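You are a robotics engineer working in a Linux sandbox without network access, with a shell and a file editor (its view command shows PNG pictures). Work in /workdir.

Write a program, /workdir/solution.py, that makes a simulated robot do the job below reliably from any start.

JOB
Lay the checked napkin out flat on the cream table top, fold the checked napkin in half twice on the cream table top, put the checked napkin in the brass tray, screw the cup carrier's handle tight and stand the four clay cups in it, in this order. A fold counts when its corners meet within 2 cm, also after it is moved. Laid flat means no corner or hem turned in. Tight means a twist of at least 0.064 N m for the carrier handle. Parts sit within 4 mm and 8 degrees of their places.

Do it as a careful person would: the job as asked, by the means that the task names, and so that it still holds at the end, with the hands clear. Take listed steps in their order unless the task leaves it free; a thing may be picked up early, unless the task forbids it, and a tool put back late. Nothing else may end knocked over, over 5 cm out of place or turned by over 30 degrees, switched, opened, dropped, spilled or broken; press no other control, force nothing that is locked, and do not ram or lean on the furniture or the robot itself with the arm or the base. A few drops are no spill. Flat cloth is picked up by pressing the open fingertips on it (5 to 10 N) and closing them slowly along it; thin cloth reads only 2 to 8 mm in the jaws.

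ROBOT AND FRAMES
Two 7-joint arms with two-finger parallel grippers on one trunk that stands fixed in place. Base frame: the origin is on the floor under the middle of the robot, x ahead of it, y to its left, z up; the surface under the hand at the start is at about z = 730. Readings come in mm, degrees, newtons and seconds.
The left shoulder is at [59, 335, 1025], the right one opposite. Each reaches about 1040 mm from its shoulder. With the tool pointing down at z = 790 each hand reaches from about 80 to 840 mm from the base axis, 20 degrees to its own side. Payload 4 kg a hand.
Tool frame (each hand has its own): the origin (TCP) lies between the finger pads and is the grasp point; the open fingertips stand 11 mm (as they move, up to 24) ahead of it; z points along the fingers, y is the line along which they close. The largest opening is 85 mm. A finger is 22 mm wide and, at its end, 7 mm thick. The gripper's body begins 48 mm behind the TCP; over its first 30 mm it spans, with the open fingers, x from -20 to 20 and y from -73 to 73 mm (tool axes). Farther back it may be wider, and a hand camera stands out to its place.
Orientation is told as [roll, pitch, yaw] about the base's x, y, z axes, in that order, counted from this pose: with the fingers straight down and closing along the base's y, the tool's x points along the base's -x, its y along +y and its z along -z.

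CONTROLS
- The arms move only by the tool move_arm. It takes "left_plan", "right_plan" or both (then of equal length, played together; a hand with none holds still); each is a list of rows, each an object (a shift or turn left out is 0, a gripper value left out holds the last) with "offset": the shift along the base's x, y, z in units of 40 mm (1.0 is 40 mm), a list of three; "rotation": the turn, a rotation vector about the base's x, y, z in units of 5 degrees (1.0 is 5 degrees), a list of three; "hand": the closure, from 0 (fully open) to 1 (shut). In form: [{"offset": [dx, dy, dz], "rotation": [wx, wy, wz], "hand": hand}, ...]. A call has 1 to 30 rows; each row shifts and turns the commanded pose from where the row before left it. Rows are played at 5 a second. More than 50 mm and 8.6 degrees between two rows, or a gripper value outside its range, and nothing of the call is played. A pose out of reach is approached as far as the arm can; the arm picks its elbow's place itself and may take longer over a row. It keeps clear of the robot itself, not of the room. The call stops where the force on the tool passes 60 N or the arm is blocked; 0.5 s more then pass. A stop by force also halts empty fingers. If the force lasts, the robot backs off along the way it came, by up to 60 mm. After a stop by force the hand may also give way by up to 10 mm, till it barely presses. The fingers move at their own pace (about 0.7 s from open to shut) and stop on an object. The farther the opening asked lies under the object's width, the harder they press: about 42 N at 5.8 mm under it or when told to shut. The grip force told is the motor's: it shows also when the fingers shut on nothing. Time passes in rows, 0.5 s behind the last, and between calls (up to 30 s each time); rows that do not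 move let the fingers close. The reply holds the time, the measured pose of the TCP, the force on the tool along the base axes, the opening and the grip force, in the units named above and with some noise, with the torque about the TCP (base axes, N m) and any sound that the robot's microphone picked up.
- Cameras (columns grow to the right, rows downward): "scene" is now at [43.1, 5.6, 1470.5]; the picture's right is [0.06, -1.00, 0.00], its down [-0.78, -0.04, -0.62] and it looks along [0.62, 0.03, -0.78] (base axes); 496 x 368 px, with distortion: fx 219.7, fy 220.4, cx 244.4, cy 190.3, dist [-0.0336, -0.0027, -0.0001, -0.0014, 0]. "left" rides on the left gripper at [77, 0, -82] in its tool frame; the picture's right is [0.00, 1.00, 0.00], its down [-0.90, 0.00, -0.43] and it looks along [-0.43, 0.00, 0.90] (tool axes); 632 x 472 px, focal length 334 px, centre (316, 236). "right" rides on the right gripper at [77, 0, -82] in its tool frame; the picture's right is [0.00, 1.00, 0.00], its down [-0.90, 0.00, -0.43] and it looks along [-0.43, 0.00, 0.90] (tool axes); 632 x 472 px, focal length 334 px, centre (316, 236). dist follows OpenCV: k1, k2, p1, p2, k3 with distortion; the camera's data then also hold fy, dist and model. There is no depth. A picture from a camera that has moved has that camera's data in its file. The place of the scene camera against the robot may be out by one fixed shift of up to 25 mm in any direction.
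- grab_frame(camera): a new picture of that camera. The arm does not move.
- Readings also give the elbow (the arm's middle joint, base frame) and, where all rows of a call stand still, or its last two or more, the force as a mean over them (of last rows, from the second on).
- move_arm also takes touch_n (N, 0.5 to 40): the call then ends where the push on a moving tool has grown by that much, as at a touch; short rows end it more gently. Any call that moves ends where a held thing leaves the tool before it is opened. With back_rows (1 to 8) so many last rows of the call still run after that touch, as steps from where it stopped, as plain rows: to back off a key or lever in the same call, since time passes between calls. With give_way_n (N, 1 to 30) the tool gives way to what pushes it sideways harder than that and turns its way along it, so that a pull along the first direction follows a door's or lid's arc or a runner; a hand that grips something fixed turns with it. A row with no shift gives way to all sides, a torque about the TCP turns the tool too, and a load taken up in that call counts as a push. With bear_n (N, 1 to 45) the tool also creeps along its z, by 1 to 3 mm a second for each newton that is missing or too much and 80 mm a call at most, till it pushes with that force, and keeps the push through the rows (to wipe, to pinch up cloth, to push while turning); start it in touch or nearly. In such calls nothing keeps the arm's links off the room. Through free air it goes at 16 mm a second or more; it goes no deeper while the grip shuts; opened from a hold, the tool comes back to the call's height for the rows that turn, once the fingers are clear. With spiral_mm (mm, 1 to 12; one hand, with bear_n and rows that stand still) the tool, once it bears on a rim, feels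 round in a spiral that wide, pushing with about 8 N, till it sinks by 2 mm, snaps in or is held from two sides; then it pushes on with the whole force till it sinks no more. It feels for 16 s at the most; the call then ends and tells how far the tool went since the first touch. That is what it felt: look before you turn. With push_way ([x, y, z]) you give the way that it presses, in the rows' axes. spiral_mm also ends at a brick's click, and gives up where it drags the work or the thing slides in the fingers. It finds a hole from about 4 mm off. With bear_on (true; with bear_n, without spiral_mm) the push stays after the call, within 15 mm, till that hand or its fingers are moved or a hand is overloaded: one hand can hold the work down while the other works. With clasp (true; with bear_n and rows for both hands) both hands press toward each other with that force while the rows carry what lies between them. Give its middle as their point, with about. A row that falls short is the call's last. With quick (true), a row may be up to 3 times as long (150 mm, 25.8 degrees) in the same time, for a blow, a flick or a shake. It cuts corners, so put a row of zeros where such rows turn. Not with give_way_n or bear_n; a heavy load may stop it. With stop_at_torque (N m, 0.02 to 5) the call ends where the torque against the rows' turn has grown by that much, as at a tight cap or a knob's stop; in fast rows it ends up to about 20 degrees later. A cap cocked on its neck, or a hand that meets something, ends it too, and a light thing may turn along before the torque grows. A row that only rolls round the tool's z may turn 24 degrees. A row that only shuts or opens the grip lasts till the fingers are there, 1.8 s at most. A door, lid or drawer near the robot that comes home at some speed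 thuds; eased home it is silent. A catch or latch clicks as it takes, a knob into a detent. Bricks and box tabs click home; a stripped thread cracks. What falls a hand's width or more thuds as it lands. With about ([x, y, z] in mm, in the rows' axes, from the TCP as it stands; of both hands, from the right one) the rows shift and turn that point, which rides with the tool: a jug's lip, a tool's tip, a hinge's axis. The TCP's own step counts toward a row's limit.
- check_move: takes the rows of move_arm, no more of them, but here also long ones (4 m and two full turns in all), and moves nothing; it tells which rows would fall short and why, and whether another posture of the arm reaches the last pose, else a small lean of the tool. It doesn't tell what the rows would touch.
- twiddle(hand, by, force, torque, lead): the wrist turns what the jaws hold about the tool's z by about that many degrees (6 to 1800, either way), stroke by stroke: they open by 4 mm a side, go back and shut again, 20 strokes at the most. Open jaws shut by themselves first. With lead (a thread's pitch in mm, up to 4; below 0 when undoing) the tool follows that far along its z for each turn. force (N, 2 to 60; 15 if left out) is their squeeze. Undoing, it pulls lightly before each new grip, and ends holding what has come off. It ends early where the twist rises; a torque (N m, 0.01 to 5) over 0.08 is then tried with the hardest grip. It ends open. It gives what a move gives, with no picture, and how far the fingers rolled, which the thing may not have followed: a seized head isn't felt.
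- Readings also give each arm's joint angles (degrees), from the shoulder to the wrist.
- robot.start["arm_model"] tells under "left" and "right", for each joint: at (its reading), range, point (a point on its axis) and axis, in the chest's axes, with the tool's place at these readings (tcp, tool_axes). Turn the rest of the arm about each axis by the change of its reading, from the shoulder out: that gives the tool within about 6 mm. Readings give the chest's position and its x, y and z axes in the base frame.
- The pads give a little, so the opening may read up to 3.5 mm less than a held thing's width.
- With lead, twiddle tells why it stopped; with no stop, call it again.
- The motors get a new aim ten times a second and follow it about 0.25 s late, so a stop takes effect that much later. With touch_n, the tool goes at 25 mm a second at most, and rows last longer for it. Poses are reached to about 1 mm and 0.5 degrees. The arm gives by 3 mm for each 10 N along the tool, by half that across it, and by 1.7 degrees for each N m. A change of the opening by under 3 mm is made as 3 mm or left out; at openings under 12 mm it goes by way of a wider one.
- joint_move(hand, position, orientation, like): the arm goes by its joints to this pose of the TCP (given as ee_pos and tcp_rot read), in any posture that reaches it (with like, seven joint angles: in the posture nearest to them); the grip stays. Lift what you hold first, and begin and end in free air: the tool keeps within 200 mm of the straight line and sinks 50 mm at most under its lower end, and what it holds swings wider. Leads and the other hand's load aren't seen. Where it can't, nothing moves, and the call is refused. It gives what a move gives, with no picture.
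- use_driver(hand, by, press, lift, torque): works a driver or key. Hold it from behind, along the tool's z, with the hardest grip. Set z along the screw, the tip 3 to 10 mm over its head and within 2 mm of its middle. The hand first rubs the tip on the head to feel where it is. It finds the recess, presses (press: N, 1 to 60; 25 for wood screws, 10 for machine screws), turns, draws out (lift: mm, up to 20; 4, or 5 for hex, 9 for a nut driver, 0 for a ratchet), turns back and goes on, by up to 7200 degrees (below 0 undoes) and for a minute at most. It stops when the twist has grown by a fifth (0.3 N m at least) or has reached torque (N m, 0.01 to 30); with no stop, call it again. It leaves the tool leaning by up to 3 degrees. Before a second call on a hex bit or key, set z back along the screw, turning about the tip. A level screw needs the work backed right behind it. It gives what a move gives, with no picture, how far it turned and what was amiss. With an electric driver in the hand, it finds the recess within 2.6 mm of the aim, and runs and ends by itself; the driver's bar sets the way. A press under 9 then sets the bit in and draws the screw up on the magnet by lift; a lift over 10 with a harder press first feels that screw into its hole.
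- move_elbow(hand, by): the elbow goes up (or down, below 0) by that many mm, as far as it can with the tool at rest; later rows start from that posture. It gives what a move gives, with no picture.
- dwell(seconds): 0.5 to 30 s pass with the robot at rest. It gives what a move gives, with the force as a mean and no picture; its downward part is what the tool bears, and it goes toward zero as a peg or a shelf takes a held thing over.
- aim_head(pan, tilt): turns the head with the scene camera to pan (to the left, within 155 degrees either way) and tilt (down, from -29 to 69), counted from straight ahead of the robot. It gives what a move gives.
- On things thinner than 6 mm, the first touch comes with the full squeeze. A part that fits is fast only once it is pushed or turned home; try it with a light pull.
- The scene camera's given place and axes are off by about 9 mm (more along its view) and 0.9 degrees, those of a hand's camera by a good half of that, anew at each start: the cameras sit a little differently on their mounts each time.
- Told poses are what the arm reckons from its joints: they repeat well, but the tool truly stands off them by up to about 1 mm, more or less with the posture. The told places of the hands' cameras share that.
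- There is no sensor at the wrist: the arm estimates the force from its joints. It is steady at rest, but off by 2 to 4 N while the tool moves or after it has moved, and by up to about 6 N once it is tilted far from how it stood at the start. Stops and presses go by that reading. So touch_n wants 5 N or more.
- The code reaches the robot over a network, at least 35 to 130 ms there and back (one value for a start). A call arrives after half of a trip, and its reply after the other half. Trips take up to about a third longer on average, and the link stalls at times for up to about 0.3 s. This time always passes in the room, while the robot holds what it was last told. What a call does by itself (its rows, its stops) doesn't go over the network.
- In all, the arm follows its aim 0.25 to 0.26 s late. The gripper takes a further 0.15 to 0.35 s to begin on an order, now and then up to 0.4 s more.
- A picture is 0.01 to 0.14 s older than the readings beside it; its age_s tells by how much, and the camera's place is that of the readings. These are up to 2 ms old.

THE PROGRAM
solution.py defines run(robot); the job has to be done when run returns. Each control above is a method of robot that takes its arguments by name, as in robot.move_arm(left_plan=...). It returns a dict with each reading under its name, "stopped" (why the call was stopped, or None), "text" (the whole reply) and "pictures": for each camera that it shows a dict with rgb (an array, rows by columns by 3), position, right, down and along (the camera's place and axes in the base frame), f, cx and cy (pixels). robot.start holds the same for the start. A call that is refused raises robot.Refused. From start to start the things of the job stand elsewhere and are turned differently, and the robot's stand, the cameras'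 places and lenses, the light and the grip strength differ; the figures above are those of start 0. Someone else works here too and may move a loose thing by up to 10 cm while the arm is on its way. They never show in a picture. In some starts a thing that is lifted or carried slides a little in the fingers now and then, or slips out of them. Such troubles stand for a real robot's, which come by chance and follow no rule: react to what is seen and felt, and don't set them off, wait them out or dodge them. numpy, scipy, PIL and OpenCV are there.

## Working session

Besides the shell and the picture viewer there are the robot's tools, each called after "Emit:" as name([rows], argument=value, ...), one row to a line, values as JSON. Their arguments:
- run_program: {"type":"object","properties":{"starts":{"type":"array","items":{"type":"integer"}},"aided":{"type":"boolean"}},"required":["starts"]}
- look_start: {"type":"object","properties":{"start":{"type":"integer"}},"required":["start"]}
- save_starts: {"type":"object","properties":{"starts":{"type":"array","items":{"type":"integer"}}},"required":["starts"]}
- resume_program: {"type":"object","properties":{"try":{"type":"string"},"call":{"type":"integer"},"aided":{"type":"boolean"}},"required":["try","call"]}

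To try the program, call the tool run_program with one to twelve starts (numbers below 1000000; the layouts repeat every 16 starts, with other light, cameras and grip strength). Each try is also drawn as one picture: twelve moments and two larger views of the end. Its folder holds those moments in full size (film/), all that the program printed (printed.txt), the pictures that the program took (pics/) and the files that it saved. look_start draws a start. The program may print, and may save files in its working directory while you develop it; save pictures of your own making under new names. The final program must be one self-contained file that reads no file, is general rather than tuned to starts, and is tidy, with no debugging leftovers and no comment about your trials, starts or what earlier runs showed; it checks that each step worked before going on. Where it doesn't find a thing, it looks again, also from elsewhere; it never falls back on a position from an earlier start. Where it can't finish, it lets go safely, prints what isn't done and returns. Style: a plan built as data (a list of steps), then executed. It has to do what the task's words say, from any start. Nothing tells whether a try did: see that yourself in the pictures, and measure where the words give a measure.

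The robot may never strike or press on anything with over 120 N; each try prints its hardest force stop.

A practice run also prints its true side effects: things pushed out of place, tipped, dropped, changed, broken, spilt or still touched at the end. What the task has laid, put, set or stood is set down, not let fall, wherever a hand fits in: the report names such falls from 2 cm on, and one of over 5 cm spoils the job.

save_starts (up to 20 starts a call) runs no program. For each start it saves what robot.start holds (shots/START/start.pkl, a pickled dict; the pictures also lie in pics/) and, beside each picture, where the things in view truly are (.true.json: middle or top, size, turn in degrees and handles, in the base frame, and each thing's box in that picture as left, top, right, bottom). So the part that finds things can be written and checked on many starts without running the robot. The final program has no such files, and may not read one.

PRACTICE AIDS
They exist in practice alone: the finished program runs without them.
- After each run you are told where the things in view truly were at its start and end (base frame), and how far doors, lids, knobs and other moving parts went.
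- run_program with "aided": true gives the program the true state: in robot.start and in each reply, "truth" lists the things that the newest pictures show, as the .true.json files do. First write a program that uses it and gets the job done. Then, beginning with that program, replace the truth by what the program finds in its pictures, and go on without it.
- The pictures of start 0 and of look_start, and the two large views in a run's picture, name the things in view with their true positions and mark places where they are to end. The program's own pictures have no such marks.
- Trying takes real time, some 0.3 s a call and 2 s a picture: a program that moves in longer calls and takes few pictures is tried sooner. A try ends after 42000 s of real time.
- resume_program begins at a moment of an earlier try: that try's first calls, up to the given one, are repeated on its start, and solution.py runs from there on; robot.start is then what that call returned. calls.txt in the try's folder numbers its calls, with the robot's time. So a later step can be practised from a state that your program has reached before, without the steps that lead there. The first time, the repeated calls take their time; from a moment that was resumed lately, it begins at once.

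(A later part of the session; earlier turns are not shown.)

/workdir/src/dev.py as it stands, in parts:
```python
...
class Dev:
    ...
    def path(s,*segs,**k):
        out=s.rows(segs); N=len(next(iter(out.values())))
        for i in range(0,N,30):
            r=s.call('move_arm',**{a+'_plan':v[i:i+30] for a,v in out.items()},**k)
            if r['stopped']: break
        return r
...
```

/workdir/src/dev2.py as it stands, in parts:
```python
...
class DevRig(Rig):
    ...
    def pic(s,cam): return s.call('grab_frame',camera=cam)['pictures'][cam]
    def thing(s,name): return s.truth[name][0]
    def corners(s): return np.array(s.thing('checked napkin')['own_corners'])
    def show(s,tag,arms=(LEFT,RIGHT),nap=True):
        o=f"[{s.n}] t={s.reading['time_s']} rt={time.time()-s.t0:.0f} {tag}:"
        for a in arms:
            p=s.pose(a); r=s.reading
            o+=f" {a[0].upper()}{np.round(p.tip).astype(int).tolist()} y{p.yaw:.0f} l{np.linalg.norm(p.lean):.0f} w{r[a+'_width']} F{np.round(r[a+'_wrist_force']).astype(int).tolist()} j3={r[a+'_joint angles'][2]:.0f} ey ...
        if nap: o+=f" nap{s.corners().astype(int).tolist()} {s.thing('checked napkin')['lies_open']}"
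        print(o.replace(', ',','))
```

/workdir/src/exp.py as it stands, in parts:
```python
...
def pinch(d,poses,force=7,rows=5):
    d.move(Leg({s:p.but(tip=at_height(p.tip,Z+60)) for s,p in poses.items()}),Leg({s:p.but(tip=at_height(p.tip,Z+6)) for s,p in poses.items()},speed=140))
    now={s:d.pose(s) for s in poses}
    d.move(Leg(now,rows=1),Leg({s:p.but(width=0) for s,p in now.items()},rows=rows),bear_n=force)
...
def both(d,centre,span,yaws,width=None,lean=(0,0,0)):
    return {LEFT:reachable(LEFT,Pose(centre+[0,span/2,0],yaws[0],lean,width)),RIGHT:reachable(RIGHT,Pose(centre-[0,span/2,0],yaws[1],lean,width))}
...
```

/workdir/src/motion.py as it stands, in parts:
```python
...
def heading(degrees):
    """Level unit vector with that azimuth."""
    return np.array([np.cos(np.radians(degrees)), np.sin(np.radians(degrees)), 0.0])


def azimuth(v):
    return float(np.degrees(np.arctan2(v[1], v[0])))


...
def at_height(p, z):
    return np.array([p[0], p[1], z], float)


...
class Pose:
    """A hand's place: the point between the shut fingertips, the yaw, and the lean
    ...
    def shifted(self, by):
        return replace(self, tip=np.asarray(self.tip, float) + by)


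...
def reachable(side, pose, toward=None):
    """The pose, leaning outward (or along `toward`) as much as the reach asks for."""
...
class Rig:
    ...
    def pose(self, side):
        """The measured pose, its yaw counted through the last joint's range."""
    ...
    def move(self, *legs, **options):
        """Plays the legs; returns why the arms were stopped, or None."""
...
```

```bash
cd /workdir && cat src/motion.py && cat src/dev2.py && cat src/exp.py && cat solution.py
```

```text
from dataclasses import dataclass, replace

import numpy as np
from scipy.spatial.transform import Rotation

# --- Robot geometry (mm, degrees) ---
LEFT, RIGHT = "left", "right"
SHOULDER = {LEFT: np.array([60.0, 335.0, 1025.0]), RIGHT: np.array([60.0, -335.0, 1025.0])}
UPPER_ARM, FOREARM, WRIST_TO_TIP = 421.0, 314.4, 333.0
TCP_TO_TIP = 23.5                       # with the jaws nearly shut
TOOL_DOWN = np.diag([-1.0, 1.0, -1.0])
UP = np.array([0.0, 0.0, 1.0])
OPEN, SHUT = 85.0, 0.0
ROWS_PER_S, ROWS_PER_CALL = 5.0, 30


class Trouble(Exception):
    """A step did not work out."""


def unit(v):
    v = np.asarray(v, float)
    return v / max(np.linalg.norm(v), 1e-9)


def heading(degrees):
    """Level unit vector with that azimuth."""
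    return np.array([np.cos(np.radians(degrees)), np.sin(np.radians(degrees)), 0.0])


def azimuth(v):
    return float(np.degrees(np.arctan2(v[1], v[0])))


def wrap(degrees, period=360.0):
    return (degrees + period / 2) % period - period / 2


def at_height(p, z):
    return np.array([p[0], p[1], z], float)


def apart(p, q):
    """Level distance of two points."""
    return float(np.hypot(p[0] - q[0], p[1] - q[1]))


def closure(width):
    return float(np.interp(width, [0, 9.5, 16.8, 33.8, 42.3, 85.1], [1, 0.9, 0.8, 0.6, 0.5, 0]))


@dataclass(frozen=True)
class Pose:
    """A hand's place: the point between the shut fingertips, the yaw, and the lean
    (a level vector in degrees, toward where the fingers point). The hand camera
    looks along the yaw's heading; the jaws close across it."""
    tip: np.ndarray
    yaw: float
    lean: np.ndarray = (0.0, 0.0, 0.0)
    width: float = None

    def axes(self):
        tilt = Rotation.from_rotvec([self.lean[1], -self.lean[0], 0], degrees=True)
        return (tilt * Rotation.from_euler("z", self.yaw, degrees=True)).as_matrix() @ TOOL_DOWN

    def tcp(self):
        return np.asarray(self.tip, float) - TCP_TO_TIP * self.axes()[:, 2]

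    def but(self, **changes):
        return replace(self, **changes)

    def shifted(self, by):
        return replace(self, tip=np.asarray(self.tip, float) + by)


def arm_azimuth(side, pose):
    """Azimuth of the wrist from its shoulder."""
    return azimuth(pose.tip - WRIST_TO_TIP * pose.axes()[:, 2] - SHOULDER[side])


def wrist_margin(side, pose):
    """Degrees left before the last joint ends (the camera then faces its own shoulder)."""
    return abs(wrap(pose.yaw - arm_azimuth(side, pose))) - 5


def posture(side, pose):
    """Rough joint angles for the pose with the elbow straight up; None if out of reach."""
    along = pose.axes()[:, 2]
    arm = pose.tip - WRIST_TO_TIP * along - SHOULDER[side]
    span = np.linalg.norm(arm)
    if not 260 < span < 724:
        return None
    bend = np.degrees(np.arccos((span ** 2 - UPPER_ARM ** 2 - FOREARM ** 2) / (2 * UPPER_ARM * FOREARM)))
    lift = np.degrees(np.arccos(arm[2] / span) - np.arcsin(FOREARM * np.sin(np.radians(bend)) / span))
    slope = np.radians(lift + bend)
    forearm = np.sin(slope) * heading(azimuth(arm)) + np.cos(slope) * UP
    cock = np.degrees(np.arccos(forearm @ along))
    if cock > 108:
        return None
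    mirror = -1 if side == LEFT else 1
    roll = wrap(pose.yaw - azimuth(arm) - 180)
    return [float(q) for q in (mirror * azimuth(arm), lift, 0, bend, 0, cock, mirror * roll)]


def reachable(side, pose, toward=None):
    """The pose, leaning outward (or along `toward`) as much as the reach asks for."""
    outward = heading(azimuth(pose.tip - SHOULDER[side]))
    way = outward if toward is None else toward * np.sign(toward @ outward)
    for extra in np.arange(0, 46, 1.5):
        leaning = pose.but(lean=np.asarray(pose.lean) + extra * way)
        if posture(side, leaning):
            return leaning
    raise Trouble(f"{np.round(pose.tip).tolist()} is out of the {side} hand's reach")


@dataclass
class Leg:
    """One straight stretch for one hand or both."""
    goals: dict
    speed: float = 240.0
    rows: int = 1


class Rig:
    """Moves the arms and keeps the newest readings."""

    def __init__(self, robot):
        self.robot = robot
        self.reading = robot.start

    def call(self, control, **arguments):
        reply = getattr(self.robot, control)(**arguments)
        if "left_ee_pos" in reply:
            self.reading = reply
        return reply

    def width(self, side):
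        return self.reading[f"{side}_width"]

    def pose(self, side):
        """The measured pose, its yaw counted through the last joint's range."""
        turn = Rotation.from_euler("xyz", self.reading[f"{side}_tcp_rot"], degrees=True)
        along = turn.apply(-UP)
        lean = unit(at_height(along, 0)) * np.degrees(np.arccos(np.clip(-along[2], -1, 1)))
        upright = Rotation.from_rotvec([-lean[1], lean[0], 0], degrees=True) * turn
        pose = Pose(np.array(self.reading[f"{side}_ee_pos"]) + TCP_TO_TIP * along,
                    azimuth(upright.apply([1, 0, 0])), lean)
        roll = self.reading[f"{side}_joint angles"][6] * (-1 if side == LEFT else 1)
        wound = arm_azimuth(side, pose) + 180 + roll
        return pose.but(yaw=wound + wrap(pose.yaw - wound))

    def rows(self, legs):
        """The rows of move_arm that lead through these legs."""
        now = {side: self.pose(side) for leg in legs for side in leg.goals}
        plans = {side: [] for side in now}
        widths = {side: self.width(side) for side in now}
        for leg in legs:
            goals, count = dict(now), leg.rows
            for side, goal in leg.goals.items():
                middle = arm_azimuth(side, goal) + 180
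                goal = goals[side] = goal.but(yaw=middle + wrap(goal.yaw - middle))
                tilt = np.linalg.norm(np.subtract(goal.lean, now[side].lean))
                way = np.linalg.norm(goal.tip - now[side].tip) + TCP_TO_TIP * np.radians(tilt)
                turn = np.hypot(goal.yaw - now[side].yaw, tilt)
                count = max(count, way * ROWS_PER_S / leg.speed, turn / 8.4)
            count = int(np.ceil(count))
            for side, start in now.items():
                goal, last = goals[side], start
                for share in np.arange(1, count + 1) / count:
                    here = Pose(start.tip + share * (goal.tip - start.tip),
                                start.yaw + share * (goal.yaw - start.yaw),
                                start.lean + share * np.subtract(goal.lean, start.lean))
                    turn = Rotation.from_matrix(here.axes() @ last.axes().T).as_rotvec(degrees=True)
                    row = {"offset": ((here.tcp() - last.tcp()) / 40).tolist(),
                           "rotation": (turn / 5).tolist()}
                    if goal.width is not None:
                        row["hand"] = closure(widths[side] + share * (goal.width - widths[side]))
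                    plans[side].append(row)
                    last = here
                if goal.width is not None:
                    widths[side] = goal.width
                now[side] = last
        return plans

    def move(self, *legs, **options):
        """Plays the legs; returns why the arms were stopped, or None."""
        plans = self.rows(legs)
        for first in range(0, len(next(iter(plans.values()))), ROWS_PER_CALL):
            part = {f"{side}_plan": rows[first:first + ROWS_PER_CALL] for side, rows in plans.items()}
            stopped = self.call("move_arm", **part, **options)["stopped"]
            if stopped:
                return stopped
        return None

    def swing(self, side, pose):
        """Takes a free hand to the pose by its joints, ending with the elbow up."""
        turn = Rotation.from_matrix(pose.axes() @ TOOL_DOWN).as_euler("xyz", degrees=True)
        return self.call("joint_move", hand=side, position=pose.tcp().tolist(),
                         orientation=turn.tolist(), like=posture(side, pose))["stopped"]
"""Development rig: logs calls, saves pictures with truth."""
import json, os, time, pickle
import numpy as np
from motion import *
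def startno(): return int(os.getcwd().split('start')[-1].split('_')[0])
class DevRig(Rig):
    def __init__(s,robot):
        super().__init__(robot); s.n=0; s.truth={}; s.t0=time.time(); s.take(robot.start)
        if 'left_ee_pos' not in s.reading: s.call('dwell',seconds=0.5)
    def take(s,r):
        by={}
        for t in r.get('truth') or []: by.setdefault(t['name'],[]).append(t)
        s.truth.update(by)
    def call(s,control,**k):
        r=super().call(control,**k); s.n+=1; s.take(r)
        if r.get('stopped') and 'as was asked' not in r['stopped']: print('  stopped:',r['stopped'][:150])
        for cam,p in r.get('pictures',{}).items():
            os.makedirs('shots',exist_ok=True)
            pickle.dump({'pic':p,'cam':cam,'truth':r.get('truth'),'reading':{k:v for k,v in s.reading.items() if k not in('pictures','text','truth','arm_model')}},open(f'shots/{s.n:03d}_{cam}.pkl','wb'))
        return r
    def pic(s,cam): return s.call('grab_frame',camera=cam)['pictures'][cam]
    def thing(s,name): return s.truth[name][0]
    def corners(s): return np.array(s.thing('checked napkin')['own_corners'])
    def show(s,tag,arms=(LEFT,RIGHT),nap=True):
        o=f"[{s.n}] t={s.reading['time_s']} rt={time.time()-s.t0:.0f} {tag}:"
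        for a in arms:
            p=s.pose(a); r=s.reading
            o+=f" {a[0].upper()}{np.round(p.tip).astype(int).tolist()} y{p.yaw:.0f} l{np.linalg.norm(p.lean):.0f} w{r[a+'_width']} F{np.round(r[a+'_wrist_force']).astype(int).tolist()} j3={r[a+'_joint angles'][2]:.0f} ey={r[a+'_elbow'][1]:.0f}"
        if nap: o+=f" nap{s.corners().astype(int).tolist()} {s.thing('checked napkin')['lies_open']}"
        print(o.replace(', ',','))
from dev2 import *
Z=730.
def pinch(d,poses,force=7,rows=5):
    d.move(Leg({s:p.but(tip=at_height(p.tip,Z+60)) for s,p in poses.items()}),Leg({s:p.but(tip=at_height(p.tip,Z+6)) for s,p in poses.items()},speed=140))
    now={s:d.pose(s) for s in poses}
    d.move(Leg(now,rows=1),Leg({s:p.but(width=0) for s,p in now.items()},rows=rows),bear_n=force)
def near_yaw(d,s,yaw):
    cur=d.pose(s).yaw
    return cur+wrap(yaw-cur,180)
def both(d,centre,span,yaws,width=None,lean=(0,0,0)):
    return {LEFT:reachable(LEFT,Pose(centre+[0,span/2,0],yaws[0],lean,width)),RIGHT:reachable(RIGHT,Pose(centre-[0,span/2,0],yaws[1],lean,width))}
def tray_back(d,T):
    tr=d.thing('brass tray'); th=wrap(tr['yaw'],90); c=np.array(tr['centre'])
    g=Pose(at_height(c-121*heading(th),800),th-90,width=36)
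    d.move(Leg({RIGHT:g}),Leg({RIGHT:g.but(tip=at_height(g.tip,740))},speed=150),Leg({RIGHT:g.but(tip=at_height(g.tip,740),width=0)}))
    goal=reachable(RIGHT,Pose(at_height([T[0]+62,c[1]],740),-90))
    d.move(Leg({RIGHT:goal},speed=160),Leg({RIGHT:goal},rows=1),Leg({RIGHT:goal.but(width=30)}),Leg({RIGHT:goal.shifted([0,0,70])}))
import sys; sys.path.insert(0,'/workdir/src')
from exp import *
def run(robot):
    d=DevRig(robot); v=startno()//16
    T=at_height(d.thing('cream table top')['top'],0)
    def P(x,y,z): return T+[x,y,Z+z]
    d.swing(LEFT,Pose(np.array([480,200,1000.]),90)); d.show('swingL',nap=0)
    d.swing(RIGHT,Pose(np.array([480,-250,900.]),270)); d.show('swingR',nap=0)
    tray_back(d,T); d.show('tray',[RIGHT],0)
    cs=d.corners(); ax=azimuth(cs[0]-cs[2])+26
    pr=Pose(cs[2]+17*heading(ax-45),near_yaw(d,RIGHT,ax-45),width=30)
    if v==0: pl=Pose(cs[0]-17*heading(ax-45),near_yaw(d,LEFT,ax-45),width=30)
    else: pl=Pose(cs[0]-22*heading(ax-45),near_yaw(d,LEFT,ax+45),width=24)
    pinch(d,{LEFT:reachable(LEFT,pl,heading(pl.yaw)),RIGHT:reachable(RIGHT,pr,heading(pr.yaw))}); d.pic(LEFT); d.show('pinched')
    l,r=d.pose(LEFT),d.pose(RIGHT)
    yaws=(90,270) if v==0 else (l.yaw+wrap(180-l.yaw,180),270)
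    d.move(Leg({LEFT:l.shifted([0,-20,120]),RIGHT:r.shifted([0,-20,120])},speed=200),Leg(both(d,P(-250,-150,340),300,yaws))); d.pic('scene'); d.show('up')
    st=d.move(Leg(both(d,P(-250,-150,340),480,yaws),speed=25),touch_n=5); d.pic('scene'); d.show('stretch'); print(st)
    span=apart(d.pose(LEFT).tip,d.pose(RIGHT).tip)-6
    d.move(Leg(both(d,P(-280,-170,300),span,yaws),speed=150),Leg(both(d,P(-60,-170,70),span,yaws),speed=150),Leg(both(d,P(20,-170,8),span,yaws),speed=150),Leg(both(d,P(20,-170,8),span,yaws,30)),Leg(both(d,P(20,-170,8),span,yaws),rows=2),Leg(both(d,P(20,-170,60),span,yaws)))
    d.move(Leg({LEFT:Pose(P(-130,130,330),90),RIGHT:Pose(P(-130,-300,330),270,width=85)})); d.pic(RIGHT); d.show('laid')
```

```bash
cd /workdir && ls runs/008_start3 runs/008_start3/pics runs/008_start3/film && cat runs/008_start3/printed.txt && cat tools/sheet.py && cat runs/008_start3/calls.txt | cut -c1-200
```

```text
runs/008_start3:
calls.txt
film
film.png
pics
printed.txt
shots
solution.py

runs/008_start3/film:
00_0s.png
01_9s.png
02_9s.png
03_15s.png
04_22s.png
05_22s.png
06_26s.png
07_26s.png
08_29s.png
09_35s.png
10_35s.png
11_38s.png

runs/008_start3/pics:
000_left.json
000_left.png
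000_right.json
000_right.png
000_scene.json
000_scene.png
010_left.json
010_left.png
012_scene.json
012_scene.png
014_scene.json
014_scene.png
018_right.json
018_right.png
[1] t=4.9 rt=11 swingL: L[480,200,1000] y90 l0 w85.1 F[-1,1,0] j3=-0 ey=295 R[531,-118,955] y360 l0 w85.1 F[1,1,0] j3=-34 ey=-315
[2] t=8.8 rt=19 swingR: L[480,200,1000] y90 l0 w85.1 F[0,0,0] j3=-0 ey=295 R[480,-250,900] y270 l0 w85.1 F[0,2,0] j3=-1 ey=-307
[4] t=14.9 rt=37 tray: R[731,-299,810] y270 l0 w30.0 F[1,1,-1] j3=-2 ey=-323
[7] t=21.6 rt=92 pinched: L[609,97,732] y70 l0 w1.7 F[-2,1,7] j3=-4 ey=211 R[616,-106,732] y249 l0 w2.0 F[-1,0,8] j3=4 ey=-194 nap[[613,112,737],[589,2,730],[611,-119,741],[650,25,731]] 0.16
[9] t=25.4 rt=144 up: L[419,10,1066] y90 l0 w1.7 F[0,-1,0] j3=-2 ey=225 R[419,-290,1064] y270 l0 w2.0 F[0,0,-2] j3=-1 ey=-330 nap[[419,25,1071],[380,-141,804],[419,-305,1074],[456,-248,959]] 0.16
[11] t=28.8 rt=180 stretch: L[420,65,1068] y90 l0 w1.7 F[0,-2,0] j3=-1 ey=257 R[421,-345,1068] y270 l0 w2.0 F[1,3,0] j3=3 ey=-336 nap[[420,80,1073],[413,-153,837],[420,-360,1077],[439,-221,971]] 0.1
stopped in row 14 (right hand): the force on the tool changed by as much as was asked; the commanded pose now lies on the row's line, as far along as the tool got
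[14] t=38.0 rt=242 laid: L[541,139,1060] y90 l0 w30.8 F[-2,0,1] j3=-3 ey=265 R[540,-289,1059] y270 l0 w84.8 F[-1,1,1] j3=3 ey=-316 nap[[728,10,733],[460,-182,731],[695,-384,743],[595,-257,731]] 0.58
import sys,glob
import numpy as np,cv2
# usage: sheet.py out cols width files...
out,cols,w=sys.argv[1],int(sys.argv[2]),int(sys.argv[3])
fs=sys.argv[4:]
h=int(w*472/632)
ims=[]
for f in fs:
    im=cv2.resize(cv2.imread(f),(w,h),interpolation=cv2.INTER_AREA if w<632 else cv2.INTER_CUBIC)
    cv2.putText(im,f.split('/')[1][:14]+' '+f.split('/')[-1][:-4],(4,14),0,0.45,(0,255,255),1)
    ims.append(im)
while len(ims)%cols: ims.append(np.zeros_like(ims[0]))
cv2.imwrite(out,np.vstack([np.hstack(ims[i:i+cols]) for i in range(0,len(ims),cols)]))
1 4.9 s joint_move
2 8.8 s joint_move
3 11.7 s move_arm
4 14.9 s move_arm
5 17.8 s move_arm
6 21.6 s move_arm
7 21.7 s grab_frame
8 25.4 s move_arm
9 25.5 s grab_frame
10 28.8 s move_arm
11 28.9 s grab_frame
12 35.2 s move_arm
13 38.0 s move_arm
14 38.0 s grab_frame
```

```bash
cd /workdir && python3 tools/sheet.py viz/a.png 2 632 runs/008_start3/pics/010_left.png runs/008_start3/pics/012_scene.png runs/008_start3/pics/014_scene.png runs/008_start3/pics/018_right.png
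```

```text
(no output)
```

View /workdir/viz/a.png

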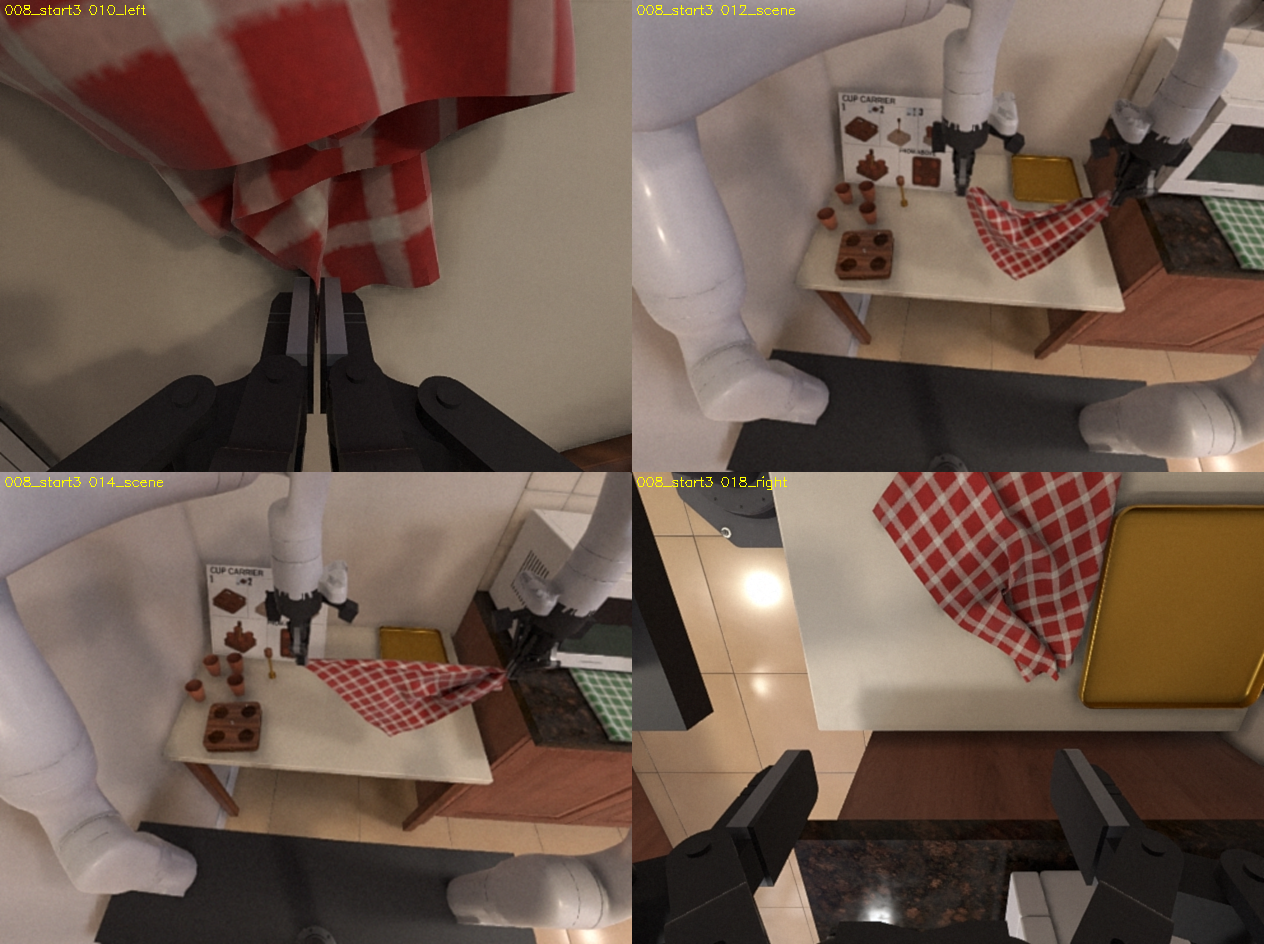

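View /workdir/runs/008_start3/film.png

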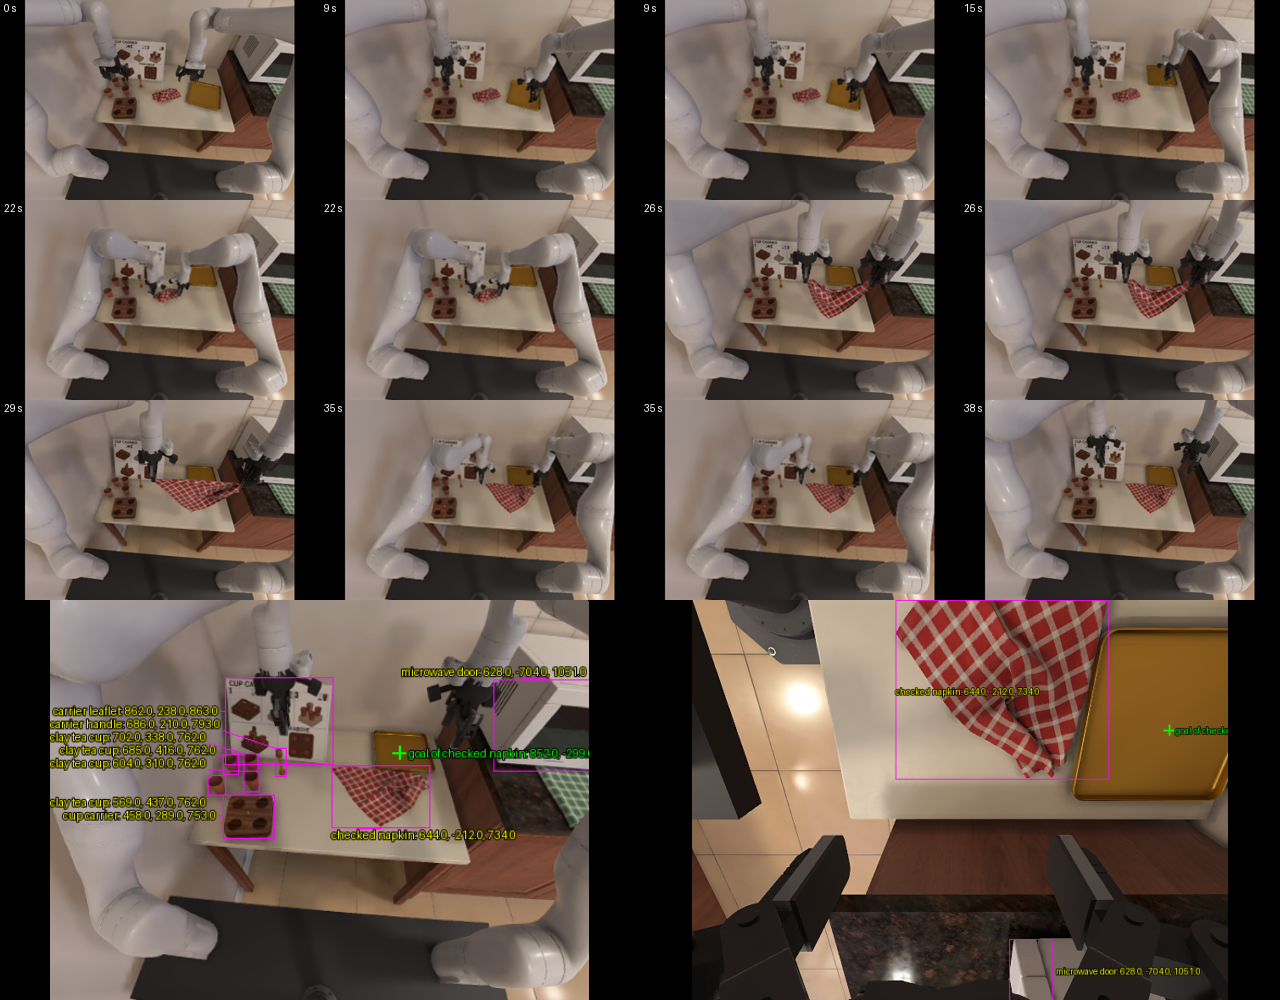

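```bash
cd /workdir && cat > solution.py <<'E'
import sys; sys.path.insert(0,'/workdir/src')
from exp import *
def run(robot):
    d=DevRig(robot); d.pic('scene')
    T=at_height(d.thing('cream table top')['top'],0)
    def P(x,y,z): return T+[x,y,Z+z]
    cs=d.corners(); ax=azimuth(cs[0]-cs[1]); print(d.thing('checked napkin'))
    pl=Pose(cs[0]-17*heading(ax+45),ax+45,width=30)
    pr=Pose(cs[1]+17*heading(ax-45),ax+135,width=30)
    pinch(d,{LEFT:reachable(LEFT,pl,heading(pl.yaw)),RIGHT:reachable(RIGHT,pr,heading(pr.yaw))}); d.pic(LEFT); d.pic(RIGHT); d.show('pinched')
    l,r=d.pose(LEFT),d.pose(RIGHT)
    yaws=(135,225); span=283
    d.move(Leg({LEFT:l.shifted([0,-10,120]),RIGHT:r.shifted([0,0,120])},speed=200),Leg(both(d,P(-60,-170,370),span,yaws)),Leg(both(d,P(60,-170,360),span,yaws))); d.pic('scene'); d.show('up')
    d.move(Leg(both(d,P(30,-170,290),span,yaws),speed=150),Leg(both(d,P(-200,-170,60),span,yaws),speed=150),Leg(both(d,P(-275,-170,5),span,yaws),speed=120)); d.pic('scene'); d.pic(LEFT); d.show('down')
    d.move(Leg(both(d,P(-275,-170,5),span+16,yaws,34),rows=3),Leg(both(d,P(-275,-170,5),span+16,yaws),rows=2),Leg(both(d,P(-275,-170,60),span+16,yaws)))
    d.move(Leg({LEFT:Pose(P(-130,130,330),90),RIGHT:Pose(P(-130,-200,330),270,width=85)})); d.pic(RIGHT); d.pic('scene'); d.show('laid'); print(d.thing('checked napkin'))
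E
```

```text
(no output)
```

Emit:
resume_program(try="008_start3", call=14, aided=true)

```text
start 3: the program ran to its end; ended at 64 s after 14 calls; force stops 0; side effects: none; picture: runs/009_start3/film.png
truly, at the start (base frame, mm): checked napkin middle [605.0, -3.0, 746.0], its own corners [[613.0, 113.0, 732.0], [589.0, 2.0, 730.0], [608.0, -122.0, 731.0], [643.0, 27.0, 730.0]], 17% lying open; cream table top top [670.0, 10.0, 730.0], turned -90.0 degrees; tea tray top [634.0, -299.0, 734.0], turned -104.0 degrees; cup carrier middle [458.0, 289.0, 753.0], turned -83.0 degrees; clay tea cup middle [569.0, 437.0, 762.0], turned 108.0 degrees; clay tea cup middle [604.0, 310.0, 762.0], turned 124.0 degrees; clay tea cup middle [685.0, 416.0, 762.0], turned -91.0 degrees; clay tea cup middle [702.0, 338.0, 762.0], turned -90.0 degrees; carrier handle middle [686.0, 210.0, 793.0], turned -114.0 degrees; brass tray middle [634.0, -299.0, 741.0], turned -104.0 degrees; carrier leaflet middle [862.0, 238.0, 863.0], turned -93.0 degrees
truly, at the end (base frame, mm): checked napkin middle [542.0, -169.0, 733.0], its own corners [[387.0, 6.0, 742.0], [374.0, -323.0, 732.0], [650.0, -288.0, 731.0], [669.0, -17.0, 731.0]], 86% lying open; cream table top top [670.0, 10.0, 730.0], turned -90.0 degrees; tea tray top [852.0, -299.0, 734.0], turned -90.0 degrees; cup carrier middle [458.0, 289.0, 753.0], turned -83.0 degrees; clay tea cup middle [569.0, 437.0, 762.0], turned 108.0 degrees; clay tea cup middle [604.0, 310.0, 762.0], turned 124.0 degrees; clay tea cup middle [685.0, 416.0, 762.0], turned -91.0 degrees; clay tea cup middle [702.0, 338.0, 762.0], turned -90.0 degrees; carrier handle middle [686.0, 210.0, 793.0], turned -114.0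 degrees; carrier leaflet middle [862.0, 238.0, 863.0], turned -93.0 degrees
truly, parts that move: microwave turntable turns from 0 (shut) to 90 (open) degrees: 0 at the start, 0 to 0 on the way, 0 at the end; microwave door turns from 0 (shut) to 100 (open) degrees: 0 at the start, 0 to 0 on the way, 0 at the end
{'name': 'checked napkin', 'centre': [644.0, -212.0, 734.0], 'corners': [[715.0, -357.0, 737.0], [728.0, 10.0, 733.0], [460.0, -182.0, 731.0], [656.0, -388.0, 732.0]], 'top_z': 755.0, 'own_corners': [[728.0, 10.0, 733.0], [460.0, -182.0, 731.0], [695.0, -384.0, 743.0], [595.0, -257.0, 731.0]], 'lies_open': 0.58}
[5] t=50.5 rt=201 pinched: L[725,-10,734] y81 l18 w1.7 F[-2,1,7] j3=-9 ey=210 R[478,-184,732] y171 l0 w1.1 F[0,1,6] j3=16 ey=-190 nap[[727,6,735],[455,-181,734],[693,-384,743],[595,-257,731]] 0.56
[7] t=54.9 rt=288 up: L[729,-18,1084] y135 l24 w1.7 F[0,0,-1] j3=9 ey=181 R[729,-302,1087] y225 l12 w1.1 F[0,1,1] j3=11 ey=-308 nap[[718,-7,1084],[713,-317,1084],[717,-316,774],[673,-8,802]] 0.16
[10] t=59.4 rt=372 down: L[395,-17,734] y135 l0 w1.7 F[1,-1,1] j3=7 ey=104 R[394,-302,734] y225 l0 w1.1 F[2,0,1] j3=7 ey=-295 nap[[385,-7,740],[376,-315,735],[650,-288,731],[669,-17,731]] 0.83
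[14] t=63.9 rt=403 laid: L[540,140,1060] y90 l0 w34.7 F[0,0,1] j3=-0 ey=264 R[540,-191,1060] y270 l0 w84.8 F[0,0,0] j3=2 ey=-280 nap[[387,6,742],[374,-323,732],[650,-288,731],[669,-17,731]] 0.86
{'name': 'checked napkin', 'centre': [542.0, -169.0, 733.0], 'corners': [[669.0, -17.0, 731.0], [387.0, 6.0, 742.0], [374.0, -323.0, 732.0], [650.0, -336.0, 735.0]], 'top_z': 754.0, 'own_corners': [[387.0, 6.0, 742.0], [374.0, -323.0, 732.0], [650.0, -288.0, 731.0], [669.0, -17.0, 731.0]], 'lies_open': 0.86}
```

```bash
cd /workdir && ls runs/009_start3/pics && python3 tools/sheet.py viz/a.png 3 500 $(ls runs/009_start3/pics/*.png | tail -8)
```

```text
020_right.json
020_right.png
021_scene.json
021_scene.png
025_left.json
025_left.png
026_right.json
026_right.png
028_scene.json
028_scene.png
030_scene.json
030_scene.png
031_left.json
031_left.png
034_right.json
034_right.png
035_scene.json
035_scene.png
```

View /workdir/viz/a.png

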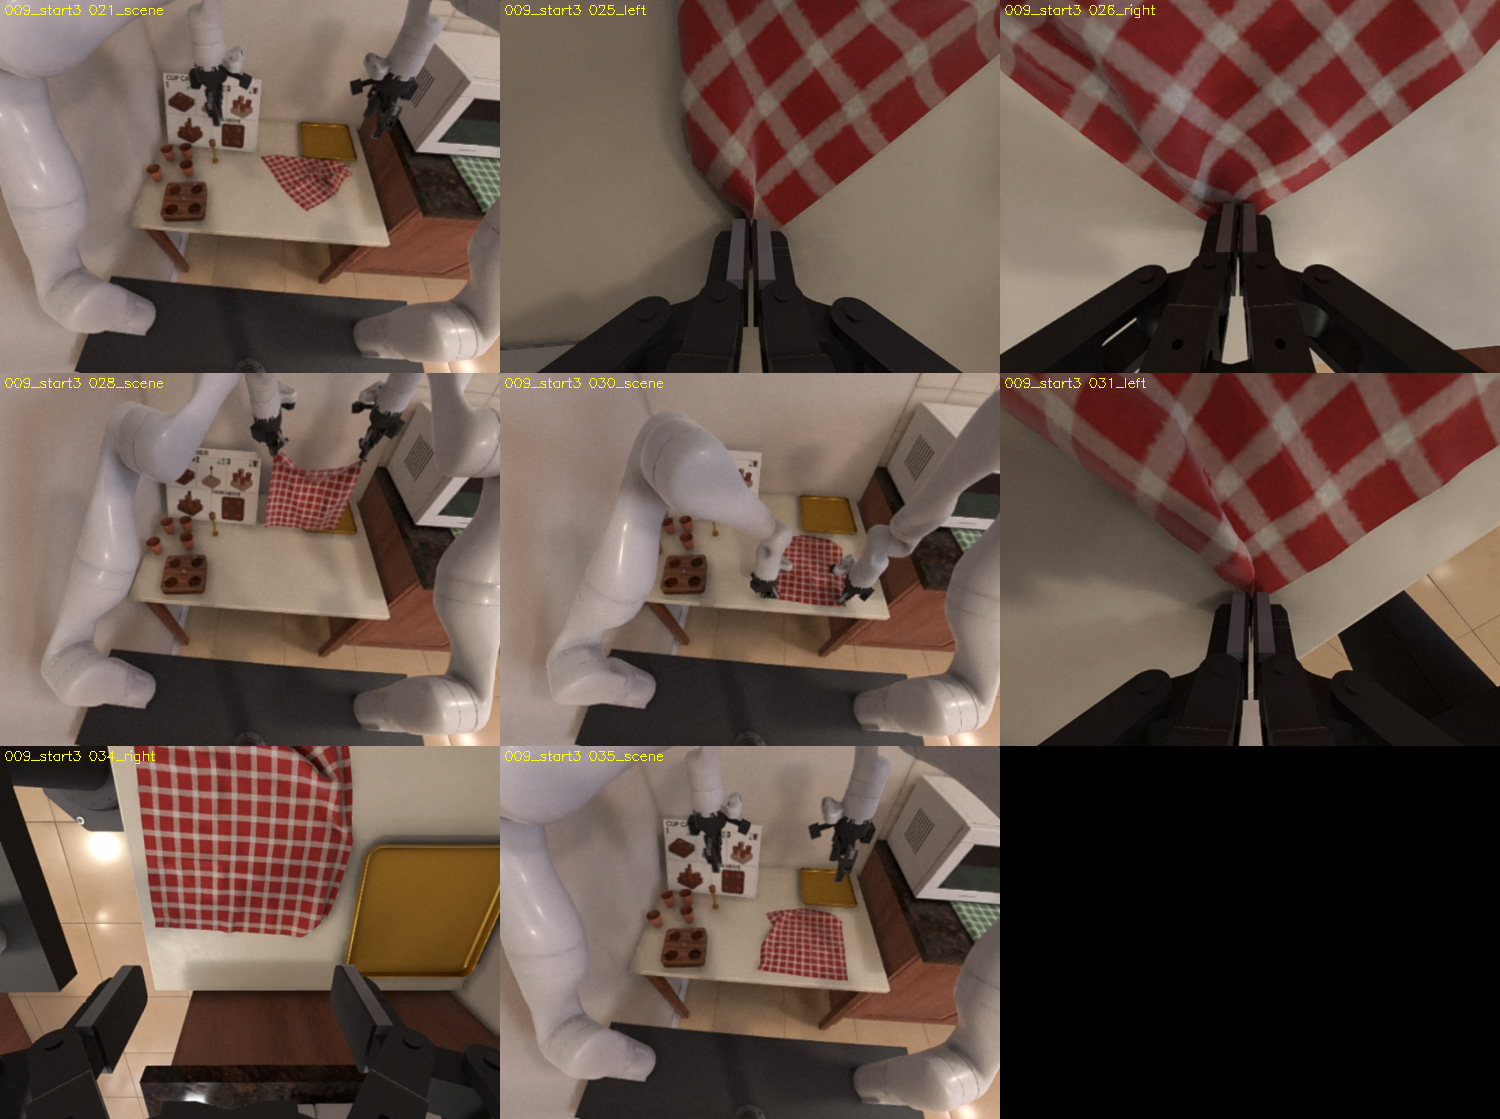

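```bash
cd /workdir
cat > solution.py <<'E'
import sys; sys.path.insert(0,'/workdir/src')
from exp import *
def run(robot):
    d=DevRig(robot); d.pic('scene')
    T=at_height(d.thing('cream table top')['top'],0)
    def P(x,y,z): return T+[x,y,Z+z]
    cs=d.corners(); ax=azimuth(cs[0]-cs[1])
    pl=Pose(cs[0]-17*heading(ax+45),ax+45,width=30)
    pr=Pose(cs[1]+17*heading(ax-45),ax+135,width=30)
    pinch(d,{LEFT:reachable(LEFT,pl,heading(pl.yaw)),RIGHT:reachable(RIGHT,pr,heading(pr.yaw))}); d.show('pinched')
    l,r=d.pose(LEFT),d.pose(RIGHT)
    yaws=(90,270); span=298
    d.move(Leg(both(d,P(-250,-170,200),span,yaws)),Leg(both(d,P(-345,-170,350),span,yaws))); d.pic('scene'); d.show('up')
    yaws2=(45,270)
    d.move(Leg(both(d,P(-345,-170,170),span,yaws),speed=200),Leg(both(d,P(-100,-170,60),span,yaws),speed=200),Leg(both(d,P(20,-170,5),span,yaws2),speed=150)); d.pic(RIGHT); d.pic(LEFT); d.show('down')
    d.move(Leg(both(d,P(20,-170,5),span+8,yaws2,34),rows=3),Leg(both(d,P(20,-170,5),span+8,yaws2),rows=2),Leg(both(d,P(20,-170,60),span+8,yaws2)))
    d.move(Leg({LEFT:Pose(P(-130,130,330),90),RIGHT:Pose(P(-130,-130,330),270,width=85)})); d.pic(RIGHT); d.pic('scene'); d.show('laid')
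E
```

```text
(no output)
```

Emit:
resume_program(try="009_start3", call=28, aided=true)

```text
start 3: the program ran to its end; ended at 84 s after 12 calls; force stops 0; side effects: none; picture: runs/010_start3/film.png
truly, at the start (base frame, mm): checked napkin middle [605.0, -3.0, 746.0], its own corners [[613.0, 113.0, 732.0], [589.0, 2.0, 730.0], [608.0, -122.0, 731.0], [643.0, 27.0, 730.0]], 17% lying open; cream table top top [670.0, 10.0, 730.0], turned -90.0 degrees; tea tray top [634.0, -299.0, 734.0], turned -104.0 degrees; cup carrier middle [458.0, 289.0, 753.0], turned -83.0 degrees; clay tea cup middle [569.0, 437.0, 762.0], turned 108.0 degrees; clay tea cup middle [604.0, 310.0, 762.0], turned 124.0 degrees; clay tea cup middle [685.0, 416.0, 762.0], turned -91.0 degrees; clay tea cup middle [702.0, 338.0, 762.0], turned -90.0 degrees; carrier handle middle [686.0, 210.0, 793.0], turned -114.0 degrees; brass tray middle [634.0, -299.0, 741.0], turned -104.0 degrees; carrier leaflet middle [862.0, 238.0, 863.0], turned -93.0 degrees
truly, at the end (base frame, mm): checked napkin middle [553.0, -158.0, 733.0], its own corners [[704.0, 4.0, 737.0], [680.0, -317.0, 733.0], [384.0, -323.0, 736.0], [406.0, 11.0, 732.0]], 86% lying open; cream table top top [670.0, 10.0, 730.0], turned -90.0 degrees; tea tray top [852.0, -299.0, 734.0], turned -90.0 degrees; cup carrier middle [458.0, 289.0, 753.0], turned -83.0 degrees; clay tea cup middle [569.0, 437.0, 762.0], turned 108.0 degrees; clay tea cup middle [604.0, 310.0, 762.0], turned 124.0 degrees; clay tea cup middle [685.0, 416.0, 762.0], turned -91.0 degrees; clay tea cup middle [702.0, 338.0, 762.0], turned -90.0 degrees; carrier handle middle [686.0, 210.0, 793.0], turned -114.0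 degrees; carrier leaflet middle [862.0, 238.0, 863.0], turned -93.0 degrees
truly, parts that move: microwave door turns from 0 (shut) to 100 (open) degrees: 0 at the start, 0 to 0 on the way, 0 at the end; microwave turntable turns from 0 (shut) to 90 (open) degrees: 0 at the start, 0 to 0 on the way, 0 at the end
[3] t=71.0 rt=64 pinched: L[399,-10,732] y133 l0 w1.7 F[0,-2,7] j3=7 ey=106 R[387,-310,732] y223 l0 w1.7 F[0,3,8] j3=5 ey=-306 nap[[388,2,744],[372,-320,731],[653,-290,731],[669,-18,731]] 0.82
[5] t=74.3 rt=133 up: L[326,-8,1077] y90 l1 w1.7 F[0,-1,1] j3=-8 ey=247 R[323,-310,1077] y270 l0 w1.7 F[0,1,0] j3=-3 ey=-337 nap[[325,7,1088],[319,-323,1071],[320,-312,765],[311,8,789]] 0.09
[8] t=78.7 rt=207 down: L[691,-12,735] y45 l0 w1.7 F[-1,-1,1] j3=-12 ey=153 R[691,-309,736] y270 l0 w1.7 F[-1,2,2] j3=0 ey=-324 nap[[701,-1,747],[685,-322,732],[384,-323,736],[406,11,732]] 0.85
[12] t=84.0 rt=229 laid: L[539,140,1060] y90 l1 w34.4 F[0,-2,1] j3=-7 ey=273 R[541,-121,1059] y270 l0 w85.1 F[0,1,1] j3=-1 ey=-253 nap[[704,4,737],[680,-317,733],[384,-323,736],[406,11,732]] 0.86
```

```bash
cd /workdir; cat runs/009_start3/calls.txt | tail -16
```

```text
13 38.0 s move_arm
14 38.0 s grab_frame
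15 38.1 s grab_frame
16 42.3 s move_arm
17 50.5 s move_arm
18 50.5 s grab_frame
19 50.6 s grab_frame
20 54.9 s move_arm
21 55.0 s grab_frame
22 59.4 s move_arm
23 59.5 s grab_frame
24 59.5 s grab_frame
25 61.7 s move_arm
26 63.9 s move_arm
27 63.9 s grab_frame
28 64.0 s grab_frame
```

```bash
cd /workdir && python3 tools/sheet.py viz/a.png 3 632 $(ls runs/010_start3/pics/*.png | tail -5)
```

```text
(no output)
```

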